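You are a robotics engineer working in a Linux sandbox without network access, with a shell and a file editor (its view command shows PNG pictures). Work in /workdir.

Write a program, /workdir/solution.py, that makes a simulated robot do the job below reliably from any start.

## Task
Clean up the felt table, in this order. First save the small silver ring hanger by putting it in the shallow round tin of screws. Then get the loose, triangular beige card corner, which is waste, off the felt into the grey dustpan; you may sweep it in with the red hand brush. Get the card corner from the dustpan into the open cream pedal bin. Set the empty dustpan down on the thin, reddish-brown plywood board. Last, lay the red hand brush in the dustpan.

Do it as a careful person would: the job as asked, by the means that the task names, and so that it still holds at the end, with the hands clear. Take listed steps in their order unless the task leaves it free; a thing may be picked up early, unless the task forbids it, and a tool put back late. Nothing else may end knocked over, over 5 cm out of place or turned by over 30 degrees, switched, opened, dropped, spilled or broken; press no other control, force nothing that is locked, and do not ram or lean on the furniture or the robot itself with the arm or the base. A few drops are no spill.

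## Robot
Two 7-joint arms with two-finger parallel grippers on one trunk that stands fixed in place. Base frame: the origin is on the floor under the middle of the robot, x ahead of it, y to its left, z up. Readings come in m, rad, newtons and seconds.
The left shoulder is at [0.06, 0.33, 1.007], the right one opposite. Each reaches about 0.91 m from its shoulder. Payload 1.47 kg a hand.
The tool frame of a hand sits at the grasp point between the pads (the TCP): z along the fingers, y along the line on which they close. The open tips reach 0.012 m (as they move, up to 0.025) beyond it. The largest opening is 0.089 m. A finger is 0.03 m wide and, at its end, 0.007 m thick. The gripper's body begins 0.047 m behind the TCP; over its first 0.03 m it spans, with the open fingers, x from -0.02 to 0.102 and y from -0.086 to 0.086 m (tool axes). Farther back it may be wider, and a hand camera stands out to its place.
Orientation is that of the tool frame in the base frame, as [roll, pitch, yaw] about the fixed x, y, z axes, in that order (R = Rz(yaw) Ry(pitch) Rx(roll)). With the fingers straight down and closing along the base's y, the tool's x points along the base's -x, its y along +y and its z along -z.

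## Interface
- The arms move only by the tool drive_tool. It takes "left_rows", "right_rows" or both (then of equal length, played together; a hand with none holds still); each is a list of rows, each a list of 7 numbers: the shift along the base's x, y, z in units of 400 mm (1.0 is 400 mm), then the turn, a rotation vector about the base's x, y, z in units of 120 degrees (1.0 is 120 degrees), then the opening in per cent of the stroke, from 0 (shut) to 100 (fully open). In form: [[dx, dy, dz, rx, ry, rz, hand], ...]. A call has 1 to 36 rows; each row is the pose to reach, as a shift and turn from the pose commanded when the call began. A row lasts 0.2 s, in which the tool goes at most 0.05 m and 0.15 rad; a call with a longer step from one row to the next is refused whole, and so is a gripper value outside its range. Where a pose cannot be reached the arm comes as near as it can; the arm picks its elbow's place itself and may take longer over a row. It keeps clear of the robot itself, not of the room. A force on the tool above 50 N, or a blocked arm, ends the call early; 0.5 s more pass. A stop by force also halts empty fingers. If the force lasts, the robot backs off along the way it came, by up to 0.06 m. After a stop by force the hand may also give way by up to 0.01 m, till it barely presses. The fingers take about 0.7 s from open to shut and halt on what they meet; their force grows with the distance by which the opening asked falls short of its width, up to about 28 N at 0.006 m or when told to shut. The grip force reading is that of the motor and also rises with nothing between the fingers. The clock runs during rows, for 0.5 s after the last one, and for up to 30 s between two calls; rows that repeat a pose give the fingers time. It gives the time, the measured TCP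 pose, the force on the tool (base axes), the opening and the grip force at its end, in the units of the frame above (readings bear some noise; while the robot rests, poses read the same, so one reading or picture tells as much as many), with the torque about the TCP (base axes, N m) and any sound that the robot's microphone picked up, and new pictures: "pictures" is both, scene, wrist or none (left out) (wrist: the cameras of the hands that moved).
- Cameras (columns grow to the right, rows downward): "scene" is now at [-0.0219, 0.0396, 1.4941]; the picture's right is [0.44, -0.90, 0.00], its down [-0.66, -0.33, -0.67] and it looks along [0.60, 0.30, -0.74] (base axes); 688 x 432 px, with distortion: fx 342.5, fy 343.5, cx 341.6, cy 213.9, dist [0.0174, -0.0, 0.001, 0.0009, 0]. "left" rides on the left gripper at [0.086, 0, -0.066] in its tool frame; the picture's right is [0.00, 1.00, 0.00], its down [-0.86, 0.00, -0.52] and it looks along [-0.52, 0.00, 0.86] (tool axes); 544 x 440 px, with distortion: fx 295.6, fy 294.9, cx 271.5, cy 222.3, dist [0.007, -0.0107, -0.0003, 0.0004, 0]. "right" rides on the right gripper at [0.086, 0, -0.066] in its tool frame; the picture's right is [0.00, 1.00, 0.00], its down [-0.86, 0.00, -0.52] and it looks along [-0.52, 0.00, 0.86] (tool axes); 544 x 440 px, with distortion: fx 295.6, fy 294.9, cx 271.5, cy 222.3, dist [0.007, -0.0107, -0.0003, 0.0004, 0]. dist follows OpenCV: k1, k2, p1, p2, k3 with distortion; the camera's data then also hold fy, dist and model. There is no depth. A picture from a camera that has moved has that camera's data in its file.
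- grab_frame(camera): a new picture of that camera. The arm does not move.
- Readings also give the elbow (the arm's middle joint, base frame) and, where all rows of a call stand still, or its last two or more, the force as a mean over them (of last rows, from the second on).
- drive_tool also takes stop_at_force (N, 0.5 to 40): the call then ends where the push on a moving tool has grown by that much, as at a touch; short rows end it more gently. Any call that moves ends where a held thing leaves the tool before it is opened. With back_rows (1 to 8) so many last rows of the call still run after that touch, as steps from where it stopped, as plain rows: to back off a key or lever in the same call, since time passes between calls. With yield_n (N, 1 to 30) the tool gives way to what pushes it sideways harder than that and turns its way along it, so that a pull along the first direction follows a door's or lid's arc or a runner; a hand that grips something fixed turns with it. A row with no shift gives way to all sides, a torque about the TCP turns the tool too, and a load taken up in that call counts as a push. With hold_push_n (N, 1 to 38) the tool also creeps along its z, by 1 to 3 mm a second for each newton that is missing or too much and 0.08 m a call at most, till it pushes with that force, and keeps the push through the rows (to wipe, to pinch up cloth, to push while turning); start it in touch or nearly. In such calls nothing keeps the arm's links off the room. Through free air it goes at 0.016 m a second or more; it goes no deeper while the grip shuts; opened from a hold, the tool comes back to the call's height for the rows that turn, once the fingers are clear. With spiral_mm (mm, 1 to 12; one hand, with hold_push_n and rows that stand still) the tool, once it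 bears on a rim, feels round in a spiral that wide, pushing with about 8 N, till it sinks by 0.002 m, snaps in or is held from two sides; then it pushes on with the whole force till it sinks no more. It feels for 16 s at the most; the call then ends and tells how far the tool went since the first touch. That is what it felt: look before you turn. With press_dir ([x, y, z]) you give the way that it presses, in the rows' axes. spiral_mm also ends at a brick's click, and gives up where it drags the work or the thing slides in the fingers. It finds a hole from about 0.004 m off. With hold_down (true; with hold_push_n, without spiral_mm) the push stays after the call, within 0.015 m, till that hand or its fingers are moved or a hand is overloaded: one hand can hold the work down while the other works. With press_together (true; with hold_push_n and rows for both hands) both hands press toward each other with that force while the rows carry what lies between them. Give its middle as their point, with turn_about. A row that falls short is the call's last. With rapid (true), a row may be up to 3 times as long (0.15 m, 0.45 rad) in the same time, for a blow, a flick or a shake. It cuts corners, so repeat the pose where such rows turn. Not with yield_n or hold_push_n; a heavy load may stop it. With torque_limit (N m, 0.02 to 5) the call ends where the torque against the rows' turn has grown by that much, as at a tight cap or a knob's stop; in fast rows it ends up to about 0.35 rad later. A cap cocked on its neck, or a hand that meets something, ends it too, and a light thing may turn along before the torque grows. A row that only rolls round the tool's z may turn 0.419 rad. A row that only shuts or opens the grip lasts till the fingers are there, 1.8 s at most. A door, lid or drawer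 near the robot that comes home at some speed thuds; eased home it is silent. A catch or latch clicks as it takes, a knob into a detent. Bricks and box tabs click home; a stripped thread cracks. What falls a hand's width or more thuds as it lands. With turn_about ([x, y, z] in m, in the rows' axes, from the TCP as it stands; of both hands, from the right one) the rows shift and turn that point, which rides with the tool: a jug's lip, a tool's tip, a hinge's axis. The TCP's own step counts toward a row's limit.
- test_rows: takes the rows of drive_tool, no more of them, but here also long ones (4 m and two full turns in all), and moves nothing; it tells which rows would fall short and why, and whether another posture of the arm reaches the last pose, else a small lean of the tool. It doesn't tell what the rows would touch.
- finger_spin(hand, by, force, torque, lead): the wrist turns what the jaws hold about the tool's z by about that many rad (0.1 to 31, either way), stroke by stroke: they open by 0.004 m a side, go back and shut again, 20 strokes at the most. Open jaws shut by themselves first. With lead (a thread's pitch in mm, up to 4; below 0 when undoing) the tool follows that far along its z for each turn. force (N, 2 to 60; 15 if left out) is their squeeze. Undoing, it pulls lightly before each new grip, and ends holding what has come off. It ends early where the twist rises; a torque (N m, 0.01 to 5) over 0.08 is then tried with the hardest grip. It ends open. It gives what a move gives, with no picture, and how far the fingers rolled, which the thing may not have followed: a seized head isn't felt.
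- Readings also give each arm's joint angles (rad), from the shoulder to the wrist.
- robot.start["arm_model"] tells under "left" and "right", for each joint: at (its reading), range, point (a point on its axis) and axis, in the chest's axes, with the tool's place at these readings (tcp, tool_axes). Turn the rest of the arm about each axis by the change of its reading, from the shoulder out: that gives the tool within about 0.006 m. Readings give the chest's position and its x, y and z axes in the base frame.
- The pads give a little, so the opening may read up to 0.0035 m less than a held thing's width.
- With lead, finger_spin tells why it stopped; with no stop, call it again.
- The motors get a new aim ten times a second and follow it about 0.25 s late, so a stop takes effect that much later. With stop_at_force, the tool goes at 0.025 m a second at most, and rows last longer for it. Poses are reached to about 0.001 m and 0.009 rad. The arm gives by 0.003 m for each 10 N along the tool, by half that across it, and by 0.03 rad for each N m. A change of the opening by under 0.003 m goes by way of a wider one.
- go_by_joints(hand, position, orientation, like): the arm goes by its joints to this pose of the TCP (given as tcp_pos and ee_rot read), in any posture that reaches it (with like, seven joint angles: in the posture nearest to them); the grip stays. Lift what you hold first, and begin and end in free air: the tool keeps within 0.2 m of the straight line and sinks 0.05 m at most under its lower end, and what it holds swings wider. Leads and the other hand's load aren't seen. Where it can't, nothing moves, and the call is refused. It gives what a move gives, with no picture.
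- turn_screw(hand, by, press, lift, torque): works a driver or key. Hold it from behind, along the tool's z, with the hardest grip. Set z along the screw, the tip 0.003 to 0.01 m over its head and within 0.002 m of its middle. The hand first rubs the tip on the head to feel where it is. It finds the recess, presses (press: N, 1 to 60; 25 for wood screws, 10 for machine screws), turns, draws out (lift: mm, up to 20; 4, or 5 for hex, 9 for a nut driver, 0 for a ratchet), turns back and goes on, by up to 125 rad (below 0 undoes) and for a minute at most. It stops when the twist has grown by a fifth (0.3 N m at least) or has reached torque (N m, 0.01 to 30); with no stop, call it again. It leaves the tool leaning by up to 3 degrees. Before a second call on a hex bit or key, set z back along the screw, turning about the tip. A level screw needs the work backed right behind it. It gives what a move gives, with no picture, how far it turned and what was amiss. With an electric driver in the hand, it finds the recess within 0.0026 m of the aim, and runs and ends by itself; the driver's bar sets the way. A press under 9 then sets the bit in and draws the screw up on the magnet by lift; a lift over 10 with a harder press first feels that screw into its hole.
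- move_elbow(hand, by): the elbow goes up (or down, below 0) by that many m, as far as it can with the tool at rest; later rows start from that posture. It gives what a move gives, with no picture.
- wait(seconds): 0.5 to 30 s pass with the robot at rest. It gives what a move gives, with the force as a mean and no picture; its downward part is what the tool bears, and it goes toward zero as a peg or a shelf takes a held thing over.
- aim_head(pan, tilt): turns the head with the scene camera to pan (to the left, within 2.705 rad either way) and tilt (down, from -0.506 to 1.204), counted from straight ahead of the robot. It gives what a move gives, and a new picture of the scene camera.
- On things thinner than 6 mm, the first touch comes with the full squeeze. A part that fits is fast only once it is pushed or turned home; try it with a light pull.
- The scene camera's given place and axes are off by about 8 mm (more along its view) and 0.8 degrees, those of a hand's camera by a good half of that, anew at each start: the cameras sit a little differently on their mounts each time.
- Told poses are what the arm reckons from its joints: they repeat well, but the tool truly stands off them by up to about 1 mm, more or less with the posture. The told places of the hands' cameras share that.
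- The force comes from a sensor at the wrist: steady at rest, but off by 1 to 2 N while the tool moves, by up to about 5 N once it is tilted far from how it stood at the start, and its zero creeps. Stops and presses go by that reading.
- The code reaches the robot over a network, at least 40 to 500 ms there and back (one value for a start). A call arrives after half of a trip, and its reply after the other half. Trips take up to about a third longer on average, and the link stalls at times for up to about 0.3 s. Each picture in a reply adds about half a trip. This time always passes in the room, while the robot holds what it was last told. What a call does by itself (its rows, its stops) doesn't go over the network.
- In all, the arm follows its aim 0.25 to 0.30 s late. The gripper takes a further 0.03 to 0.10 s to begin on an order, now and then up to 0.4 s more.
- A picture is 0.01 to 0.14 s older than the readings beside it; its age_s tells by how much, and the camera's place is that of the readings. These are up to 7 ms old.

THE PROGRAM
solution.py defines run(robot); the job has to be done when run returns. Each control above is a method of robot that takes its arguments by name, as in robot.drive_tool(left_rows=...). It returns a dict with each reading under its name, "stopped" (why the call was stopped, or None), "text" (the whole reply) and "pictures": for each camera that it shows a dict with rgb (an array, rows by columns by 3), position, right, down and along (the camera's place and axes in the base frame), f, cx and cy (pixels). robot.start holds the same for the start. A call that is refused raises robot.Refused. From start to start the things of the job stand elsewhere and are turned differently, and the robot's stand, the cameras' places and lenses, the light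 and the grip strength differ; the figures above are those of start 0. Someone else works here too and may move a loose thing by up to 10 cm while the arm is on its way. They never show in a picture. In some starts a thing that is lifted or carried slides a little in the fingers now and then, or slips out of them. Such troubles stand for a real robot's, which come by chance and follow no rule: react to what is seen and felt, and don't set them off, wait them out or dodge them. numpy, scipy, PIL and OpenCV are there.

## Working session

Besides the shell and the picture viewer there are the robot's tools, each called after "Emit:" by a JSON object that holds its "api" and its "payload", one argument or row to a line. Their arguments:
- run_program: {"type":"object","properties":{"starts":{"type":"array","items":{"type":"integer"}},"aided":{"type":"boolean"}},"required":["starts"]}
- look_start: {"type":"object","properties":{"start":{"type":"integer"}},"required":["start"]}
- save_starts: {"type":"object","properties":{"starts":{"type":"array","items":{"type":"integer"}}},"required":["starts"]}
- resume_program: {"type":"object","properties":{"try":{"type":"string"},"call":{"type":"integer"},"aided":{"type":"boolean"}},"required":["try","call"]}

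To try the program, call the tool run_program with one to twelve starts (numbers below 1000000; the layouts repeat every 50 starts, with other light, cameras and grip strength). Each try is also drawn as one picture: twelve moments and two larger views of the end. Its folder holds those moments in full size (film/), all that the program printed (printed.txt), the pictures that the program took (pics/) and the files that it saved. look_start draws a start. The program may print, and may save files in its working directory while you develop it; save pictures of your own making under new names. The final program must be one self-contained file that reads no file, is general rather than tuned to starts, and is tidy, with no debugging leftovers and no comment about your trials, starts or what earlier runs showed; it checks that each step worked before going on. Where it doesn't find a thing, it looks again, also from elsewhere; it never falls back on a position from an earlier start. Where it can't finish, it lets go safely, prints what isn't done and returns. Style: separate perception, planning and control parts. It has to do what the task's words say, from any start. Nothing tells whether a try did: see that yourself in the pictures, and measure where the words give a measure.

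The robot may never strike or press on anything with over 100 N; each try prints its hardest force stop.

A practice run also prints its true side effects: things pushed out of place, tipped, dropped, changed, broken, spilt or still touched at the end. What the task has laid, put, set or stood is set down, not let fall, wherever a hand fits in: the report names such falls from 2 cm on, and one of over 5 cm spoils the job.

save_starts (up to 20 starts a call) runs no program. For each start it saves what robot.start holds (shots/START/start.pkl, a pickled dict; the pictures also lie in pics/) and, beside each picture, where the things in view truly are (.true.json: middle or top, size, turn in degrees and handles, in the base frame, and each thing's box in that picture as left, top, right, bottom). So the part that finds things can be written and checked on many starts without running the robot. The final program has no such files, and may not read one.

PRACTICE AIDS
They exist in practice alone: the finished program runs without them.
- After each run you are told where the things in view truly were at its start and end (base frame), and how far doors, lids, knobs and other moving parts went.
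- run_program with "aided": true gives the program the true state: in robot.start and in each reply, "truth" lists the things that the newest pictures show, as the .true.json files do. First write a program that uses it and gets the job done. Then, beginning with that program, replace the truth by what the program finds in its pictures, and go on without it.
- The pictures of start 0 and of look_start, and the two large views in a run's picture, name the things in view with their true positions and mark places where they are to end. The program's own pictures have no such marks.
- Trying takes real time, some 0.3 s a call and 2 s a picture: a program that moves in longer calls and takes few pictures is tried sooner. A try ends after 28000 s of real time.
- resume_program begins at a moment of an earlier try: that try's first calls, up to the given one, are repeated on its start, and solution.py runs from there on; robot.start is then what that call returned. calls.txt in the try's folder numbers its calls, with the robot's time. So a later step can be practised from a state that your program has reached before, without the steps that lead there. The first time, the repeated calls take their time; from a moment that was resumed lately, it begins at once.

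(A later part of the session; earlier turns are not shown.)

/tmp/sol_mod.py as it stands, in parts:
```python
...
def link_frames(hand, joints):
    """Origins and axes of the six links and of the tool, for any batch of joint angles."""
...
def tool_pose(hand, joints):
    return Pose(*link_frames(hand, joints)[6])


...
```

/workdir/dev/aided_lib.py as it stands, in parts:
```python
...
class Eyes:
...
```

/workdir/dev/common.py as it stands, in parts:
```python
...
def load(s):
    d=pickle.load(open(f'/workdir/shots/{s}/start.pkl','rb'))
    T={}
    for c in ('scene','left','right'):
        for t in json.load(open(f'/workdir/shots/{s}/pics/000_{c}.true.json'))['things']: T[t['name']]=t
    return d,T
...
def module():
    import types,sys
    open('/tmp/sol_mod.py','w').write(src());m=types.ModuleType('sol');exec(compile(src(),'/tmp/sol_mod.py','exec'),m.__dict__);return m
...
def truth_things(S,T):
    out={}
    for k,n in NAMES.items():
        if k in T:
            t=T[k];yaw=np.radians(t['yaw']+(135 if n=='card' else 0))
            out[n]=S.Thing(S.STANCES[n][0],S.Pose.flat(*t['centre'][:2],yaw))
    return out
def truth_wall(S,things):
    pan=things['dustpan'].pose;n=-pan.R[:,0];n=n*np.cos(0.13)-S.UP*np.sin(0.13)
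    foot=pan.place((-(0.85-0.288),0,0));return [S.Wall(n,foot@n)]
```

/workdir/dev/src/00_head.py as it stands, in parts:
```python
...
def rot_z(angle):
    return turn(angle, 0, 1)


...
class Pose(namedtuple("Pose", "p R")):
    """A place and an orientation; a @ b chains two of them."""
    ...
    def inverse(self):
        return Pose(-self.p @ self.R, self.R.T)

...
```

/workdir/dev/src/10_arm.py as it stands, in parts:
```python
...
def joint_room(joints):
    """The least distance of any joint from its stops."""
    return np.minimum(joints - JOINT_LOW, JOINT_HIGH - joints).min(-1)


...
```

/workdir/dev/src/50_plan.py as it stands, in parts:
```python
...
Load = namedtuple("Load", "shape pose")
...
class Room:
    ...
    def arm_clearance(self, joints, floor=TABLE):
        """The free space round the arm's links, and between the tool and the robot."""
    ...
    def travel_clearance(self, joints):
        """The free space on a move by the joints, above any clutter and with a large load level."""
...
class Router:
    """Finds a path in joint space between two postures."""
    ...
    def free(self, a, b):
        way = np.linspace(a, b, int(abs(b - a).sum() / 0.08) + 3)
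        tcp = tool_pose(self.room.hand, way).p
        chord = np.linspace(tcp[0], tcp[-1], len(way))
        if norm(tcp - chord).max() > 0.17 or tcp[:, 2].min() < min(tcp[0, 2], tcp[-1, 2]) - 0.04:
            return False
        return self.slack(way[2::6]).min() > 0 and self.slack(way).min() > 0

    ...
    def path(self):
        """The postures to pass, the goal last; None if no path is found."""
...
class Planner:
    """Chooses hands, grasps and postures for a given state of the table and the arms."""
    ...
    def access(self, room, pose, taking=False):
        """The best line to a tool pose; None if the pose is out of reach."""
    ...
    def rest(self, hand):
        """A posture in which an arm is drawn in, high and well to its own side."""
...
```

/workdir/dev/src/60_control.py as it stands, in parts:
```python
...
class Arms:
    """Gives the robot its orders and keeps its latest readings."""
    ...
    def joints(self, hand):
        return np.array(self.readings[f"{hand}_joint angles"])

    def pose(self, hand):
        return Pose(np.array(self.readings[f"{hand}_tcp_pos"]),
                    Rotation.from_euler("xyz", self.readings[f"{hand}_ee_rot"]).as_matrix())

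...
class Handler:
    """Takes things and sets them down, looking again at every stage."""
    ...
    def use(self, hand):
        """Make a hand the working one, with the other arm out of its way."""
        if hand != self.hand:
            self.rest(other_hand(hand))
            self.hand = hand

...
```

Emit:
{"api": "run_program", "payload": {
  "starts": [4],
  "aided": true
}}

```text
start 4: the program ran to its end; ended at 155 s after 100 calls; force stops 0; side effects: none; picture: runs/010_start4/film.png
truly, at the start (base frame, m): picture hanger middle [0.489, 0.28, 0.807], turned 0.0 degrees; screw tin middle [0.564, -0.029, 0.807], turned -84.0 degrees; card corner middle [0.364, -0.362, 0.813], turned -99.0 degrees; dustpan middle [0.37, 0.188, 0.832], turned -90.0 degrees; pedal bin middle [0.35, 0.583, 0.972], turned -102.0 degrees; plywood backing board middle [0.775, 0.266, 0.802], turned -6.0 degrees; hand brush middle [0.69, 0.554, 0.839], turned -10.0 degrees; pedal bin lid middle [0.495, 0.554, 1.274], turned to 94.0 degrees (shut 0.0, open 94.0)
truly, at the end (base frame, m): picture hanger middle [0.489, 0.28, 0.807], turned 0.0 degrees; screw tin middle [0.564, -0.029, 0.807], turned -84.0 degrees; card corner middle [0.364, -0.362, 0.813], turned -99.0 degrees; dustpan middle [0.306, 0.215, 0.832], turned -82.0 degrees; pedal bin middle [0.35, 0.583, 0.972], turned -102.0 degrees; plywood backing board middle [0.775, 0.266, 0.802], turned -6.0 degrees; hand brush middle [0.69, 0.554, 0.839], turned -10.0 degrees
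truly, parts that move: pedal bin lid turns from 0 (shut) to 94 (open) degrees: 94 at the start, 94 to 94 on the way, 94 at the end; pedal turns from 0 (shut) to 6 (open) degrees: -0 at the start, -0 to -0 on the way, -0 at the end; stapler base turns from 170 (shut) to 0 (open) degrees: 0.2 at the start, 0.2 to 0.2 on the way, 0.2 at the end; stapler handle turns from 0 (shut) to 8 (open) degrees: -0 at the start, -0 to -0 on the way, -0 at the end
] w0.0220 F[0.5, -0.3, -2.8] M[0.3, 0.11, 0.03]  [dustpan (0.306, 0.22, 0.902, -82.0, 18) rel[ 0.081 -0.     0.005]]
 124.0 drive l p[0.296 0.286 0.947] w0.0220 F[0.6, 0.1, -2.8] M[0.24, 0.13, 0.05]  [dustpan (0.305, 0.221, 0.896, -82.0, 21) rel[0.082 0.    0.012]]
   0.0 grab_ 
grip force 26.6
 125.5 drive l p[0.297 0.287 0.868] w0.0220 F[0.2, -0.4, -1.5] M[0.01, 0.04, 0.07]  [dustpan (0.307, 0.215, 0.844, -82.0, 4) rel[ 0.075  0.    -0.015]]
 127.3 drive l p[0.296 0.286 0.848] w0.0220 F[-0.1, -0.1, -0.2] M[0.1, 0.0, -0.06] STOP stopped in row 2 (left hand): the force on the tool changed by as much as was asked; the commanded pose now li [dustpan (0.306, 0.214, 0.832, -82.0, 0) rel[ 0.071  0.001 -0.023]]
 128.9 drive l p[0.296 0.286 0.848] w0.0477 F[0.5, 0.0, 0.0] M[0.01, 0.07, 0.03] 
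 130.7 drive l p[0.297 0.286 0.963] w0.0477 F[0.7, 0.2, -0.5] M[0.01, 0.08, 0.03] 
===== hdeep
 131.6 drive l p[0.297 0.286 0.963] w0.0477 F[0.6, 0.0, -0.3] M[0.02, 0.08, 0.04] 
 134.8 go_by l p[0.537 0.129 0.954] w0.0477 F[0.0, -0.3, -0.2] M[0.03, -0.02, 0.01] dq[-0.   -0.01  0.01 -0.01 -0.03  0.01  0.03] 
 136.6 go_by l p[0.296 0.28  0.948] w0.0477 F[0.2, -0.2, -0.3] M[0.04, 0.03, -0.01] dq[ 0.  0. -0.  0.  0. -0.  0.] 
 138.0 drive l p[0.297 0.279 0.866] w0.0477 F[0.4, -0.1, -0.2] M[0.02, 0.06, 0.0] 
 140.0 drive l p[0.297 0.279 0.833] w0.0477 F[0.5, -0.3, -0.2] M[0.04, 0.07, 0.0] 
 141.6 drive l p[0.297 0.279 0.833] w0.0217 F[0.2, -0.4, 0.3] M[0.03, -0.21, -0.06] 
   0.0 grab_ 
 142.9 drive l p[0.297 0.279 0.882] w0.0217 F[0.4, 0.2, -2.8] M[0.23, 0.11, -0.01]  [dustpan (0.306, 0.214, 0.881, -82.0, 0) rel[-0.066 -0.     0.001]]
 145.0 wait 
 146.2 drive l p[0.297 0.279 0.932] w0.0217 F[0.3, 0.1, -2.4] M[0.22, 0.11, -0.02]  [dustpan (0.306, 0.214, 0.932, -82.0, 0) rel[-0.066 -0.    -0.   ]]
 147.6 drive l p[0.296 0.278 0.931] w0.0217 F[0.4, -0.1, -2.6] M[0.26, 0.1, 0.0] 
   0.0 grab_ 
grip force 27.8
 149.2 drive l p[0.297 0.28  0.852] w0.0217 F[0.2, 0.0, -2.3] M[0.24, 0.06, 0.0]  [dustpan (0.306, 0.215, 0.852, -82.0, 0) rel[-0.066 -0.     0.   ]]
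 150.9 drive l p[0.297 0.28  0.833] w0.0217 F[0.5, -0.3, -2.6] M[0.31, 0.11, 0.01] STOP stopped in row 2 (left hand): the force on the tool changed by as much as was asked; the commanded pose now li [dustpan (0.306, 0.215, 0.832, -82.0, 0) rel[-0.066 -0.     0.001]]
 152.7 drive l p[0.297 0.28  0.833] w0.0477 F[0.2, -0.1, -0.1] M[0.02, 0.03, 0.0] 
 154.5 drive l p[0.297 0.28  0.947] w0.0477 F[0.4, -0.3, -0.6] M[0.05, 0.06, 0.0]
```

```bash
cd /workdir; grep -v "grab_ $" runs/010_start4/printed.txt | grep -E "=====|dustpan|no acc|grip|STOP" | sed 's/stopped in row.*now li//' | cut -c1-200
```

```text
===== side
  23.9 drive l p[0.25  0.148 0.882] w0.0028 F[0.6, 0.0, -3.1] M[-0.01, 0.39, -0.01]  [dustpan (0.371, 0.189, 0.879, -90.0, 1) rel[0.041 0.121 0.002]]
  27.1 drive l p[0.25  0.148 0.932] w0.0028 F[0.4, 0.3, -2.8] M[-0.05, 0.36, -0.01]  [dustpan (0.371, 0.188, 0.93, -90.0, 1) rel[0.04  0.121 0.002]]
grip force 25.3
  30.1 drive l p[0.249 0.148 0.852] w0.0031 F[0.5, -0.1, -2.4] M[0.0, 0.35, -0.02]  [dustpan (0.371, 0.189, 0.85, -90.0, 1) rel[0.04  0.122 0.002]]
  31.9 drive l p[0.249 0.148 0.832] w0.0028 F[0.2, 0.2, -1.4] M[0.03, 0.16, 0.01] STOP  [dustpan (0.371, 0.189, 0.832, -90.0, 0) rel[0.041 0.122 0.001]]
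===== side2
  46.0 drive l p[0.25  0.158 0.833] w0.0248 F[0.1, -0.1, 0.6] M[0.02, 0.02, 0.01] STOP 
  49.1 drive l p[0.249 0.159 0.879] w0.0031 F[0.2, 0.1, -2.8] M[0.04, 0.32, 0.01]  [dustpan (0.37, 0.19, 0.876, -90.0, 1) rel[-0.025 -0.121  0.018]]
  52.4 drive l p[0.249 0.16  0.93 ] w0.0031 F[0.1, -0.3, -2.6] M[0.08, 0.31, -0.01]  [dustpan (0.371, 0.189, 0.928, -90.0, 0) rel[-0.025 -0.121  0.017]]
  53.8 drive l p[0.249 0.158 0.928] w0.0031 F[0.2, 0.1, -2.6] M[0.01, 0.34, 0.01]  [dustpan (0.37, 0.189, 0.925, -90.0, 1) rel[-0.025 -0.121  0.018]]
grip force 25.6
  55.3 drive l p[0.25 0.16 0.85] w0.0031 F[0.4, 0.0, -2.6] M[0.04, 0.35, 0.03]  [dustpan (0.371, 0.191, 0.847, -90.0, 1) rel[-0.025 -0.121  0.018]]
  57.0 drive l p[0.25  0.159 0.834] w0.0028 F[0.0, 0.2, -2.1] M[0.0, 0.08, 0.04] STOP  [dustpan (0.371, 0.19, 0.832, -90.0, 0) rel[-0.025 -0.121  0.017]]
===== back
  66.4 go_by l p[0.441 0.175 0.921] w0.0400 F[0.5, 0.0, -0.6] M[0.03, 0.06, 0.02] dq[ 0.02  0.04 -0.01 -0.   -0.03  0.02  0.02]  [dustpan (0.304, 0.203, 0.832, -85.0, 0) rel[0.132 0.044 0.09 ]]
  70.7 drive l p[0.407 0.234 0.872] w0.0400 F[0.8, 0.3, 0.3] M[-0.02, 0.13, 0.0] STOP 
grip force 20.3
  83.3 drive l p[0.406 0.233 0.838] w0.0397 F[-0.2, -0.9, -0.6] M[0.0, 0.03, 0.02]  [dustpan (0.307, 0.212, 0.832, -82.0, 0) rel[ 0.099 -0.021  0.007]]
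===== backfar
  96.7 drive l p[0.38  0.268 0.842] w0.0028 F[-1.5, 0.2, 4.4] M[-0.03, 0.4, -0.04]  [dustpan (0.307, 0.214, 0.832, -82.0, 0) rel[-0.08   0.044  0.01 ]]
  98.1 drive l p[0.38  0.268 0.892] w0.0028 F[0.0, -0.4, -3.0] M[0.28, -0.15, -0.01]  [dustpan (0.307, 0.213, 0.88, -82.0, 1) rel[-0.08   0.044  0.011]]
 101.4 drive l p[0.38  0.268 0.942] w0.0028 F[0.4, 0.1, -2.5] M[0.22, -0.11, -0.01]  [dustpan (0.307, 0.213, 0.931, -82.0, 1) rel[-0.08   0.044  0.011]]
grip force 25.3
 104.3 drive l p[0.38  0.268 0.862] w0.0028 F[-0.2, -0.1, -2.3] M[0.24, -0.19, -0.01]  [dustpan (0.306, 0.213, 0.851, -82.0, 1) rel[-0.081  0.044  0.012]]
 106.1 drive l p[0.381 0.267 0.842] w0.0028 F[0.4, -0.4, -1.8] M[0.07, 0.05, -0.08] STOP  [dustpan (0.307, 0.213, 0.832, -82.0, 0) rel[-0.08   0.044  0.011]]
===== h45
no access
===== h30
 119.3 drive l p[0.296 0.287 0.898] w0.0220 F[0.1, 0.1, -2.5] M[0.25, 0.04, 0.02]  [dustpan (0.306, 0.217, 0.864, -82.0, 11) rel[ 0.078  0.    -0.007]]
 122.6 drive l p[0.297 0.287 0.947] w0.0220 F[0.5, -0.3, -2.8] M[0.3, 0.11, 0.03]  [dustpan (0.306, 0.22, 0.902, -82.0, 18) rel[ 0.081 -0.     0.005]]
 124.0 drive l p[0.296 0.286 0.947] w0.0220 F[0.6, 0.1, -2.8] M[0.24, 0.13, 0.05]  [dustpan (0.305, 0.221, 0.896, -82.0, 21) rel[0.082 0.    0.012]]
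grip force 26.6
 125.5 drive l p[0.297 0.287 0.868] w0.0220 F[0.2, -0.4, -1.5] M[0.01, 0.04, 0.07]  [dustpan (0.307, 0.215, 0.844, -82.0, 4) rel[ 0.075  0.    -0.015]]
 127.3 drive l p[0.296 0.286 0.848] w0.0220 F[-0.1, -0.1, -0.2] M[0.1, 0.0, -0.06] STOP  [dustpan (0.306, 0.214, 0.832, -82.0, 0) rel[ 0.071  0.001 -0.023]]
===== hdeep
 142.9 drive l p[0.297 0.279 0.882] w0.0217 F[0.4, 0.2, -2.8] M[0.23, 0.11, -0.01]  [dustpan (0.306, 0.214, 0.881, -82.0, 0) rel[-0.066 -0.     0.001]]
 146.2 drive l p[0.297 0.279 0.932] w0.0217 F[0.3, 0.1, -2.4] M[0.22, 0.11, -0.02]  [dustpan (0.306, 0.214, 0.932, -82.0, 0) rel[-0.066 -0.    -0.   ]]
grip force 27.8
 149.2 drive l p[0.297 0.28  0.852] w0.0217 F[0.2, 0.0, -2.3] M[0.24, 0.06, 0.0]  [dustpan (0.306, 0.215, 0.852, -82.0, 0) rel[-0.066 -0.     0.   ]]
 150.9 drive l p[0.297 0.28  0.833] w0.0217 F[0.5, -0.3, -2.6] M[0.31, 0.11, 0.01] STOP  [dustpan (0.306, 0.215, 0.832, -82.0, 0) rel[-0.066 -0.     0.001]]
```

```bash
cd /workdir; grep -v "grab_ $" runs/010_start4/printed.txt | awk '$1>55 && $1<97 || $1<22' | sed 's/stopped in row.*now li//' | cut -c1-220
```

```text
   2.6 go_by r p[ 0.211 -0.566  1.25 ] w0.0887 F[0.3, 0.0, -0.2] M[-0.01, 0.05, -0.01] dq[-0.03 -0.    0.01 -0.    0.01  0.01 -0.01] 
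   4.1 drive l p[0.239 0.213 1.336] w0.0248 F[0.4, -0.1, -0.2] M[0.02, 0.06, 0.0] 
  10.1 go_by l p[ 0.32  -0.063  1.476] w0.0248 F[0.5, 0.1, 0.1] M[0.01, 0.01, -0.09] dq[-0.95  0.91  0.23 -1.25 -2.6  -2.26  3.48] 
  13.1 go_by l p[0.333 0.225 1.704] w0.0248 F[-0.2, -0.2, 0.0] M[-0.03, 0.05, -0.02] dq[-0.14  0.    0.14 -0.01 -0.01 -0.   -0.  ] 
  15.0 go_by l p[0.535 0.268 1.409] w0.0248 F[0.2, 0.2, 0.3] M[-0.01, 0.05, 0.0] dq[-0.09  0.01  0.07  0.01  0.01  0.02  0.02] 
  17.3 go_by l p[0.248 0.148 0.947] w0.0248 F[0.4, -0.2, 0.0] M[0.04, 0.08, -0.01] dq[-0.03  0.03  0.01  0.    0.02  0.01 -0.03] 
  18.7 drive l p[0.25  0.148 0.868] w0.0248 F[0.3, 0.3, 0.2] M[-0.05, 0.04, -0.01] 
  20.8 drive l p[0.249 0.148 0.832] w0.0248 F[0.2, 0.0, -0.1] M[0.0, 0.03, -0.01] 
  55.3 drive l p[0.25 0.16 0.85] w0.0031 F[0.4, 0.0, -2.6] M[0.04, 0.35, 0.03]  [dustpan (0.371, 0.191, 0.847, -90.0, 1) rel[-0.025 -0.121  0.018]]
  57.0 drive l p[0.25  0.159 0.834] w0.0028 F[0.0, 0.2, -2.1] M[0.0, 0.08, 0.04] STOP  [dustpan (0.371, 0.19, 0.832, -90.0, 0) rel[-0.025 -0.121  0.017]]
  58.8 drive l p[0.25  0.159 0.833] w0.0248 F[0.3, -0.1, -0.6] M[0.05, 0.05, 0.02] 
  60.6 drive l p[0.249 0.16  0.945] w0.0248 F[0.1, -0.3, -0.4] M[0.07, 0.01, -0.01] 
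  61.6 drive l p[0.249 0.16  0.945] w0.0400 F[-0.4, -0.4, -0.5] M[0.09, -0.04, -0.03] 
  64.8 go_by l p[0.388 0.251 0.953] w0.0400 F[0.5, -0.4, -0.1] M[0.06, 0.05, 0.03] dq[ 0.03  0.   -0.03 -0.   -0.    0.    0.  ] 
  66.4 go_by l p[0.441 0.175 0.921] w0.0400 F[0.5, 0.0, -0.6] M[0.03, 0.06, 0.02] dq[ 0.02  0.04 -0.01 -0.   -0.03  0.02  0.02]  [dustpan (0.304, 0.203, 0.832, -85.0, 0) rel[0.132 0.044 0.09 ]]
  68.1 go_by l p[0.406 0.234 0.957] w0.0400 F[0.1, 0.0, 0.0] M[0.03, 0.02, 0.0] dq[ 0.03  0.02 -0.02 -0.   -0.03  0.01  0.02] 
  69.5 drive l p[0.406 0.234 0.877] w0.0400 F[0.6, -0.1, -0.3] M[0.01, 0.1, -0.01] 
  70.7 drive l p[0.407 0.234 0.872] w0.0400 F[0.8, 0.3, 0.3] M[-0.02, 0.13, 0.0] STOP 
  72.8 drive l p[0.407 0.234 0.872] w0.0000 F[0.4, 0.0, -0.2] M[0.0, 0.08, 0.0] 
  73.7 drive l p[0.405 0.234 0.892] w0.0000 F[0.1, 0.4, -0.1] M[-0.05, 0.02, 0.0] 
  75.8 wait 
  77.0 drive l p[0.406 0.234 0.942] w0.0000 F[0.9, -0.5, -0.4] M[0.07, 0.14, -0.01] 
  78.4 drive l p[0.406 0.234 0.942] w0.0000 F[0.7, -0.3, -0.1] M[0.05, 0.12, 0.0] 
  80.0 drive l p[0.406 0.234 0.862] w0.0000 F[0.4, -0.3, -0.3] M[0.05, 0.06, -0.01] 
  81.5 drive l p[0.406 0.234 0.838] w0.0000 F[0.8, -0.2, -0.3] M[0.04, 0.12, 0.0] 
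  83.3 drive l p[0.406 0.233 0.838] w0.0397 F[-0.2, -0.9, -0.6] M[0.0, 0.03, 0.02]  [dustpan (0.307, 0.212, 0.832, -82.0, 0) rel[ 0.099 -0.021  0.007]]
  85.3 drive l p[0.406 0.235 0.957] w0.0397 F[0.3, -0.4, -0.3] M[0.05, 0.05, -0.01] 
  86.2 drive l p[0.406 0.234 0.957] w0.0397 F[0.5, -0.4, -0.5] M[0.06, 0.07, -0.01] 
  88.3 go_by l p[0.518 0.211 0.952] w0.0397 F[0.3, -0.1, 0.3] M[0.02, 0.05, 0.02] dq[ 0.01 -0.02 -0.02 -0.    0.02 -0.01 -0.01] 
  91.4 go_by l p[0.38  0.268 0.957] w0.0397 F[0.3, 0.3, -0.1] M[-0.04, 0.06, 0.0] dq[-0.05  0.02  0.04  0.    0.03 -0.01 -0.02] 
  92.8 drive l p[0.38  0.268 0.877] w0.0397 F[0.5, 0.0, -0.1] M[-0.01, 0.06, -0.01] 
  94.8 drive l p[0.38  0.268 0.842] w0.0397 F[0.7, 0.0, 0.0] M[0.01, 0.1, 0.0] 
  96.7 drive l p[0.38  0.268 0.842] w0.0028 F[-1.5, 0.2, 4.4] M[-0.03, 0.4, -0.04]  [dustpan (0.307, 0.214, 0.832, -82.0, 0) rel[-0.08   0.044  0.01 ]]
```

```bash
cd /workdir; cat > /tmp/t.py <<'E'
import sys,time; sys.path.insert(0,'/workdir/dev')
from common import *
S=module();np.set_printoptions(precision=2,suppress=True,linewidth=200)
d,T=load(4);th=truth_things(S,T);W=truth_wall(S,th);J={h:np.array(d[h+'_joint angles']) for h in S.HANDS}
P=S.Planner(th,W,J);J['right']=P.rest('right');print(J)
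best=None
for flip in (0,np.pi):
    R=S.rot_z(flip)@S.FINGERS_DOWN;g=S.Pose(np.array((.04,-.1205,.012))-0.02*R[:,2],R);load=S.Load(S.PAN,g.inverse())
    w=P.access(P.room('left',.025,load),th['dustpan'].pose@g,True)
    if w: print(w.entries,w.costs)
    if w and (best is None or w.costs.min()<best.costs.min()): best=w
goal=best.entries[best.costs.argmin()]
room=P.room('left',.0248);path=S.Router(room,J['left'],goal,0.03,np.random.default_rng(0)).path()
a=J['left']
for q in path:
    print(q,S.tool_pose('left',q).p,'elbow',S.link_frames('left',q)[2][0])
    way=np.linspace(a,q,12);print(' arm',room.arm_clearance(way)*100,'\n tcp',S.tool_pose('left',way).p.T);a=q
E
timeout 100 python3 /tmp/t.py; ls runs/010_start4
```

```text
{'left': array([ 0.93, -0.41, -0.17,  1.24, -0.09,  2.3 , -2.42]), 'right': array([-1.62, -0.51,  0.34,  1.62,  0.18,  1.99,  1.33])}
[[-0.87  0.59  2.05  2.33  2.57 -1.18 -0.07]
 [ 2.21 -0.53 -1.08  2.32  2.63 -1.15 -0.15]
 [ 2.53  0.46 -2.09  2.31 -2.69 -1.12 -1.38]
 [-0.61 -0.46  1.06  2.31 -2.69 -1.12 -1.38]
 [-0.85 -0.73  1.1   2.35 -2.47 -1.26 -1.69]
 [ 2.3   0.73 -2.04  2.35 -2.47 -1.26 -1.69]
 [-1.13  0.37  2.14  2.29  2.79 -1.08 -0.35]
 [ 1.98 -0.35 -0.98  2.29  2.81 -1.08 -0.38]
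 [ 1.46 -0.89 -0.58  2.69 -0.46  1.28  2.78]
 [-1.79  0.84  2.64  2.7  -0.39  1.24  2.7 ]] [0.21 0.16 0.4  0.4  0.37 0.37 0.47 0.52 0.54 0.34]
[[ 2.52  0.47 -2.08  2.31 -2.69 -1.12  1.75]
 [-0.62 -0.47  1.06  2.31 -2.69 -1.12  1.75]
 [ 2.29  0.74 -2.04  2.35 -2.46 -1.27  1.45]
 [-0.85 -0.74  1.1   2.35 -2.46 -1.27  1.45]
 [-1.17  0.35  2.16  2.29  2.81 -1.08  2.76]
 [ 1.98 -0.35 -0.98  2.29  2.81 -1.08  2.76]
 [ 1.48 -0.9  -0.59  2.69 -0.47  1.29 -0.35]
 [-1.78  0.85  2.63  2.7  -0.4   1.25 -0.43]] [0.39 0.39 0.38 0.38 0.52 0.52 0.26 0.2 ]
[ 1.47 -0.46 -0.55  1.7   1.06  0.84 -1.46] [ 0.32 -0.06  1.48] elbow [0.08 0.42 1.29]
 arm [8. 8. 8. 8. 8. 8. 8. 8. 8. 8. 8. 8.] 
 tcp [[ 0.24  0.25  0.25  0.25  0.25  0.25  0.25  0.25  0.26  0.28  0.3   0.32]
 [ 0.21  0.17  0.13  0.09  0.06  0.03  0.   -0.02 -0.04 -0.05 -0.06 -0.06]
 [ 1.34  1.34  1.34  1.35  1.37  1.38  1.4   1.42  1.44  1.46  1.47  1.48]]
[ 1.77 -0.49 -0.77  1.94  1.69  0.05 -0.94] [ 0.48 -0.05  1.33] elbow [0.12 0.42 1.28]
 arm [8.   8.   8.   8.   8.   8.   8.   8.   8.   8.   8.   7.91] 
 tcp [[ 0.32  0.34  0.35  0.37  0.38  0.4   0.42  0.43  0.44  0.46  0.47  0.48]
 [-0.06 -0.07 -0.07 -0.07 -0.07 -0.07 -0.07 -0.07 -0.06 -0.06 -0.06 -0.05]
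 [ 1.48  1.48  1.47  1.47  1.46  1.45  1.43  1.42  1.4   1.38  1.35  1.33]]
[ 2.21 -0.53 -1.08  2.32  2.63 -1.15 -0.15] [0.25 0.15 0.95] elbow [0.17 0.4  1.27]
 arm [7.91 7.55 7.22 6.9  6.6  6.32 6.06 5.82 5.61 5.42 5.26 5.12] 
 tcp [[ 0.48  0.48  0.48  0.48  0.47  0.45  0.42  0.39  0.36  0.32  0.29  0.25]
 [-0.05 -0.05 -0.04 -0.03 -0.02  0.    0.02  0.04  0.07  0.09  0.12  0.15]
 [ 1.33  1.28  1.24  1.19  1.14  1.1   1.06  1.02  0.99  0.97  0.95  0.95]]
calls.txt
film
film.png
pics
printed.txt
solution.py
```

```bash
cd /workdir; cat > dev/exp7.py <<'E'
import pickle
def run(robot):
    Arms.call=_call
    arms=Arms(robot);eyes=Eyes(arms);H=Handler(arms,eyes);h='left';rng=np.random.default_rng(int(1000*arms.joints(h)[0]));log=[]
    q0=arms.joints(h);H.use(h)
    def go(q):
        a=arms.joints(h);t=arms.readings['time']
        try: ok=arms.go(h,q)
        except Mishap: ok=None
        log.append((a,q,arms.joints(h),arms.readings['time']-t,ok));pickle.dump((log,arms.joints('right')),open('log.pkl','wb'))
        print(len(log),ok,'%.1f'%log[-1][3],(arms.joints(h)-q).round(2) if abs(arms.joints(h)-q).max()>.2 else '',flush=True)
    bad=np.array([1.47,-0.46,-0.55,1.7,1.06,0.84,-1.46])
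    go(bad)
    for n in range(110):
        room=H.room(h);a=arms.joints(h)
        Q=a+rng.normal(size=(400,7))*[.6,.4,.6,.5,.8,.7,.8]-0.25*(a-np.array([.6,0,0,1.8,0,1.2,0]));P=tool_pose(h,Q).p
        Q=Q[(joint_room(Q)>.25)&(P[:,0]>.1)&(P[:,2]>1.0)&(P[:,1]<.45)];Q=Q[room.travel_clearance(Q)>.04]
        for q in Q[:30]:
            if Router(room,a,q,.03,rng).free(a,q): go(q);break
E
dev/mk.sh 900 dev/src/00_head.py dev/src/10_arm.py dev/src/20_things.py dev/src/50_plan.py dev/src/55_goals.py dev/src/60_control.py dev/aided_lib.py dev/exp7.py
```

```text
(no output)
```

Emit:
{"api": "run_program", "payload": {
  "starts": [4,14],
  "aided": true
}}

```text
start 4: the program ran to its end; ended at 254 s after 112 calls; force stops 0; side effects: none; picture: runs/011_start4/film.png
truly, at the start (base frame, m): picture hanger middle [0.489, 0.28, 0.807], turned 0.0 degrees; screw tin middle [0.564, -0.029, 0.807], turned -84.0 degrees; card corner middle [0.364, -0.362, 0.813], turned -99.0 degrees; dustpan middle [0.37, 0.188, 0.832], turned -90.0 degrees; pedal bin middle [0.35, 0.583, 0.972], turned -102.0 degrees; plywood backing board middle [0.775, 0.266, 0.802], turned -6.0 degrees; hand brush middle [0.69, 0.554, 0.839], turned -10.0 degrees; pedal bin lid middle [0.495, 0.554, 1.274], turned to 94.0 degrees (shut 0.0, open 94.0)
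truly, at the end (base frame, m): picture hanger middle [0.489, 0.28, 0.807], turned 0.0 degrees; screw tin middle [0.564, -0.029, 0.807], turned -84.0 degrees; card corner middle [0.364, -0.362, 0.813], turned -99.0 degrees; dustpan middle [0.37, 0.188, 0.832], turned -90.0 degrees; pedal bin middle [0.35, 0.583, 0.972], turned -102.0 degrees; plywood backing board middle [0.775, 0.266, 0.802], turned -6.0 degrees; hand brush middle [0.69, 0.554, 0.839], turned -10.0 degrees
truly, parts that move: pedal bin lid turns from 0 (shut) to 94 (open) degrees: 94 at the start, 94 to 94 on the way, 94 at the end; stapler handle turns from 0 (shut) to 8 (open) degrees: -0 at the start, -0 to -0 on the way, -0 at the end; stapler base turns from 170 (shut) to 0 (open) degrees: 0.2 at the start, 0.2 to 0.2 on the way, 0.2 at the end; pedal turns from 0 (shut) to 6 (open) degrees: -0 at the start, -0 to -0 on the way, -0 at the end
1 True 5.8 [-1.08  0.87  0.62 -1.2  -2.87 -2.18  3.46]
2 True 2.4 
3 True 3.7 
4 True 2.3 
5 True 1.6 
6 True 2.6 
7 True 1.6 
8 True 2.6 [-0.32 -0.01  0.33  0.02 -0.02 -0.01 -0.  ]
9 True 2.6 [-0.78  0.06  0.92 -0.02 -0.23  0.09  0.09]
10 True 2.9 
11 True 1.8 
12 True 1.7 
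13 True 2.6 
14 True 2.7 
15 True 3.0 
16 True 2.7 
17 True 2.9 
18 True 2.3 
19 True 1.7 
20 True 1.7 
21 True 3.1 
22 True 2.2 
23 True 1.6 
24 True 3.1 
25 True 2.7 
26 True 2.6 
27 True 2.3 
28 True 2.2 [-0.21 -0.    0.21  0.   -0.    0.   -0.  ]
29 True 2.5 
30 True 2.1 
31 True 1.8 
32 True 2.1 
33 True 1.7 
34 True 1.7 
35 True 1.9 
36 True 1.8 
37 True 3.0 
38 True 1.8 
39 True 2.2 
40 True 1.8 
41 True 1.8 [-0.36 -0.01  0.38  0.   -0.01 -0.02 -0.02]
42 True 2.0 [-0.2  -0.    0.2  -0.    0.02  0.   -0.01]
43 True 3.0 
44 False 0.0 [-1.15  0.21 -0.04 -0.68  0.05  1.56  0.38]
45 True 2.3 [ 0.11  0.02 -0.36  0.01  0.26  0.05  0.  ]
46 True 1.9 
47 True 2.0 
48 False 0.0 [-0.51 -0.33 -0.55 -0.21 -0.59  0.47 -0.63]
49 False 0.0 [-0.91 -0.28 -0.34  0.08 -0.54  1.91  0.16]
50 True 2.0 
51 True 1.8 
52 True 2.0 
53 True 2.7 
54 True 2.0 
55 True 3.1 
56 True 1.5 
57 True 2.3 
58 True 1.5 
59 True 2.2 
60 True 3.0 
61 True 2.0 
62 True 1.5 
63 True 2.2 
64 True 2.4 
65 True 2.6 
66 True 2.2 
67 True 2.7 
68 True 2.4 
69 True 2.3 
70 True 2.5 [ 1.45  0.27 -0.06 -0.1  -1.2   0.7   0.6 ]
71 True 2.8 
72 True 2.5 
73 True 1.8 
74 True 3.3 [-0.19 -0.01  0.23  0.01 -0.04 -0.02  0.01]
75 True 2.7 
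76 True 2.4 
77 True 3.6 
78 True 2.1 
79 True 1.7 
80 True 2.4 
81 True 1.8 
82 True 1.9 
83 True 2.3 
84 True 2.6 
85 True 2.9 
86 True 3.4 
87 True 2.8 
88 True 2.6 
89 True 1.7 
90 True 1.6 
91 True 3.4 
92 True 1.8 
93 True 2.5 
94 True 1.9 
95 True 1.4 
96 True 2.5 
97 True 2.2 
98 True 2.1 
99 True 2.3 
100 True 3.2 
101 True 2.3 
102 True 3.5 
103 True 1.7 
104 True 1.9 
105 True 1.9 
106 True 1.6 
107 True 2.7 
108 True 2.7 
109 True 1.7 
110 True 1.5 
111 True 1.9

start 14: the program ran to its end; ended at 270 s after 112 calls; force stops 0; side effects: none; picture: runs/011_start14/film.png
truly, at the start (base frame, m): picture hanger middle [0.489, 0.48, 0.807], turned 0.0 degrees; screw tin middle [0.442, 0.097, 0.807], turned -27.0 degrees; card corner middle [0.401, -0.086, 0.813], turned -57.0 degrees; dustpan middle [0.37, 0.388, 0.832], turned -90.0 degrees; pedal bin middle [0.335, 0.726, 0.972], turned -172.0 degrees; plywood backing board middle [0.773, 0.507, 0.802], turned -106.0 degrees; hand brush middle [0.82, 0.846, 0.839], turned -155.0 degrees; pedal bin lid middle [0.356, 0.58, 1.274], turned to 94.0 degrees (shut 0.0, open 94.0)
truly, at the end (base frame, m): picture hanger middle [0.489, 0.48, 0.807], turned 0.0 degrees; screw tin middle [0.442, 0.097, 0.807], turned -27.0 degrees; card corner middle [0.401, -0.086, 0.813], turned -57.0 degrees; dustpan middle [0.37, 0.388, 0.832], turned -90.0 degrees; pedal bin middle [0.335, 0.726, 0.972], turned -172.0 degrees; plywood backing board middle [0.773, 0.507, 0.802], turned -106.0 degrees; hand brush middle [0.82, 0.846, 0.839], turned -155.0 degrees
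truly, parts that move: pedal bin lid turns from 0 (shut) to 94 (open) degrees: 94 at the start, 94 to 94 on the way, 94 at the end; stapler handle turns from 0 (shut) to 8 (open) degrees: -0 at the start, -0 to -0 on the way, -0 at the end; stapler base turns from 170 (shut) to 0 (open) degrees: 0.2 at the start, 0.2 to 0.2 on the way, 0.2 at the end
1 True 6.1 [-1.1   0.88  0.68 -1.21 -2.92 -2.17  3.47]
2 True 2.4 
3 True 2.6 
4 True 2.6 
5 True 1.7 
6 True 2.8 
7 True 2.5 
8 True 2.5 
9 True 2.6 [ 0.18  0.12 -0.08 -0.05 -0.71  0.06  0.55]
10 True 2.2 
11 True 1.7 
12 True 2.8 
13 True 2.5 
14 True 4.1 
15 True 2.9 [ 0.34 -0.   -0.33  0.   -0.    0.01  0.  ]
16 True 3.1 
17 True 2.6 
18 True 2.5 
19 True 5.3 [-0.15 -0.48 -0.29  0.44  3.93  0.72  2.85]
20 True 2.7 
21 True 2.9 
22 True 1.9 
23 True 1.8 
24 True 2.1 
25 True 2.7 
26 True 2.0 
27 True 2.3 
28 True 3.2 
29 True 3.0 
30 True 3.8 [-0.26 -0.    0.25  0.01  0.01  0.01  0.  ]
31 False 0.0 [ 0.33 -0.63 -1.45 -0.82 -0.31  0.35  2.01]
32 False 0.0 [ 0.3  -0.45 -0.03 -0.33 -0.34 -0.31  1.08]
33 True 2.6 
34 True 1.7 
35 True 1.8 
36 True 3.0 
37 True 2.4 
38 True 2.3 
39 True 3.0 
40 True 2.3 
41 True 1.8 
42 True 1.8 
43 True 2.0 
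44 True 2.3 
45 True 2.0 
46 True 1.8 
47 True 2.5 
48 True 1.8 
49 True 1.5 [-0.22 -0.    0.27 -0.01 -0.05  0.03 -0.  ]
50 True 2.8 
51 True 2.8 
52 True 1.9 
53 True 1.7 
54 True 2.1 
55 True 2.1 
56 True 2.1 
57 True 1.9 
58 True 2.6 
59 True 2.7 
60 True 2.5 
61 True 3.1 
62 True 2.0 
63 True 1.7 
64 True 1.8 
65 True 2.1 
66 True 2.5 
67 True 3.0 
68 True 2.4 
69 True 2.3 
70 True 1.7 
71 True 3.5 
72 True 3.1 
73 True 2.6 
74 True 1.7 
75 True 1.9 
76 True 2.0 [-0.1  -0.09  0.25  0.05 -0.46 -0.09  0.25]
77 True 3.0 
78 True 3.2 
79 True 3.5 
80 True 2.9 
81 True 1.9 
82 True 1.8 
83 True 2.5 
84 True 2.0 
85 True 2.1 [-0.74  0.01  0.72  0.    0.03  0.02 -0.01]
86 True 2.2 
87 True 2.7 
88 True 2.2 
89 True 3.2 [ 0.25  0.01 -0.19 -0.03 -0.06  0.01  0.01]
90 True 2.2 
91 True 2.4 
92 True 3.0 
93 True 2.2 [-0.19  0.01 -0.19  0.01  0.42  0.   -0.08]
94 True 2.0 
95 True 2.9 
96 True 2.7 
97 True 2.5 
98 True 2.5 
99 True 2.4 
100 True 2.3 
101 True 2.2 
102 True 1.7 
103 True 2.7 
104 True 3.0 
105 True 2.5 
106 True 1.5 
107 True 3.1 
108 True 2.7 
109 False 0.0 [-0.08 -0.31  0.02 -0.24  1.91 -0.03 -0.76]
110 True 2.8 
111 True 2.6
```

```bash
cd /workdir; ls runs; for r in runs/011* runs/012*; do echo $r; grep -E "\[|False|None" $r/printed.txt; done
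```

```text
003_start1
004_start1
005_start18
006_start18
007_start18
008_start13
009_start1
010_start4
011_start14
011_start4
runs/011_start14
1 True 6.1 [-1.1   0.88  0.68 -1.21 -2.92 -2.17  3.47]
9 True 2.6 [ 0.18  0.12 -0.08 -0.05 -0.71  0.06  0.55]
15 True 2.9 [ 0.34 -0.   -0.33  0.   -0.    0.01  0.  ]
19 True 5.3 [-0.15 -0.48 -0.29  0.44  3.93  0.72  2.85]
30 True 3.8 [-0.26 -0.    0.25  0.01  0.01  0.01  0.  ]
31 False 0.0 [ 0.33 -0.63 -1.45 -0.82 -0.31  0.35  2.01]
32 False 0.0 [ 0.3  -0.45 -0.03 -0.33 -0.34 -0.31  1.08]
49 True 1.5 [-0.22 -0.    0.27 -0.01 -0.05  0.03 -0.  ]
76 True 2.0 [-0.1  -0.09  0.25  0.05 -0.46 -0.09  0.25]
85 True 2.1 [-0.74  0.01  0.72  0.    0.03  0.02 -0.01]
89 True 3.2 [ 0.25  0.01 -0.19 -0.03 -0.06  0.01  0.01]
93 True 2.2 [-0.19  0.01 -0.19  0.01  0.42  0.   -0.08]
109 False 0.0 [-0.08 -0.31  0.02 -0.24  1.91 -0.03 -0.76]
runs/011_start4
1 True 5.8 [-1.08  0.87  0.62 -1.2  -2.87 -2.18  3.46]
8 True 2.6 [-0.32 -0.01  0.33  0.02 -0.02 -0.01 -0.  ]
9 True 2.6 [-0.78  0.06  0.92 -0.02 -0.23  0.09  0.09]
28 True 2.2 [-0.21 -0.    0.21  0.   -0.    0.   -0.  ]
41 True 1.8 [-0.36 -0.01  0.38  0.   -0.01 -0.02 -0.02]
42 True 2.0 [-0.2  -0.    0.2  -0.    0.02  0.   -0.01]
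44 False 0.0 [-1.15  0.21 -0.04 -0.68  0.05  1.56  0.38]
45 True 2.3 [ 0.11  0.02 -0.36  0.01  0.26  0.05  0.  ]
48 False 0.0 [-0.51 -0.33 -0.55 -0.21 -0.59  0.47 -0.63]
49 False 0.0 [-0.91 -0.28 -0.34  0.08 -0.54  1.91  0.16]
70 True 2.5 [ 1.45  0.27 -0.06 -0.1  -1.2   0.7   0.6 ]
74 True 3.3 [-0.19 -0.01  0.23  0.01 -0.04 -0.02  0.01]
runs/012*grep: runs/012*/printed.txt: No such file or directory
```

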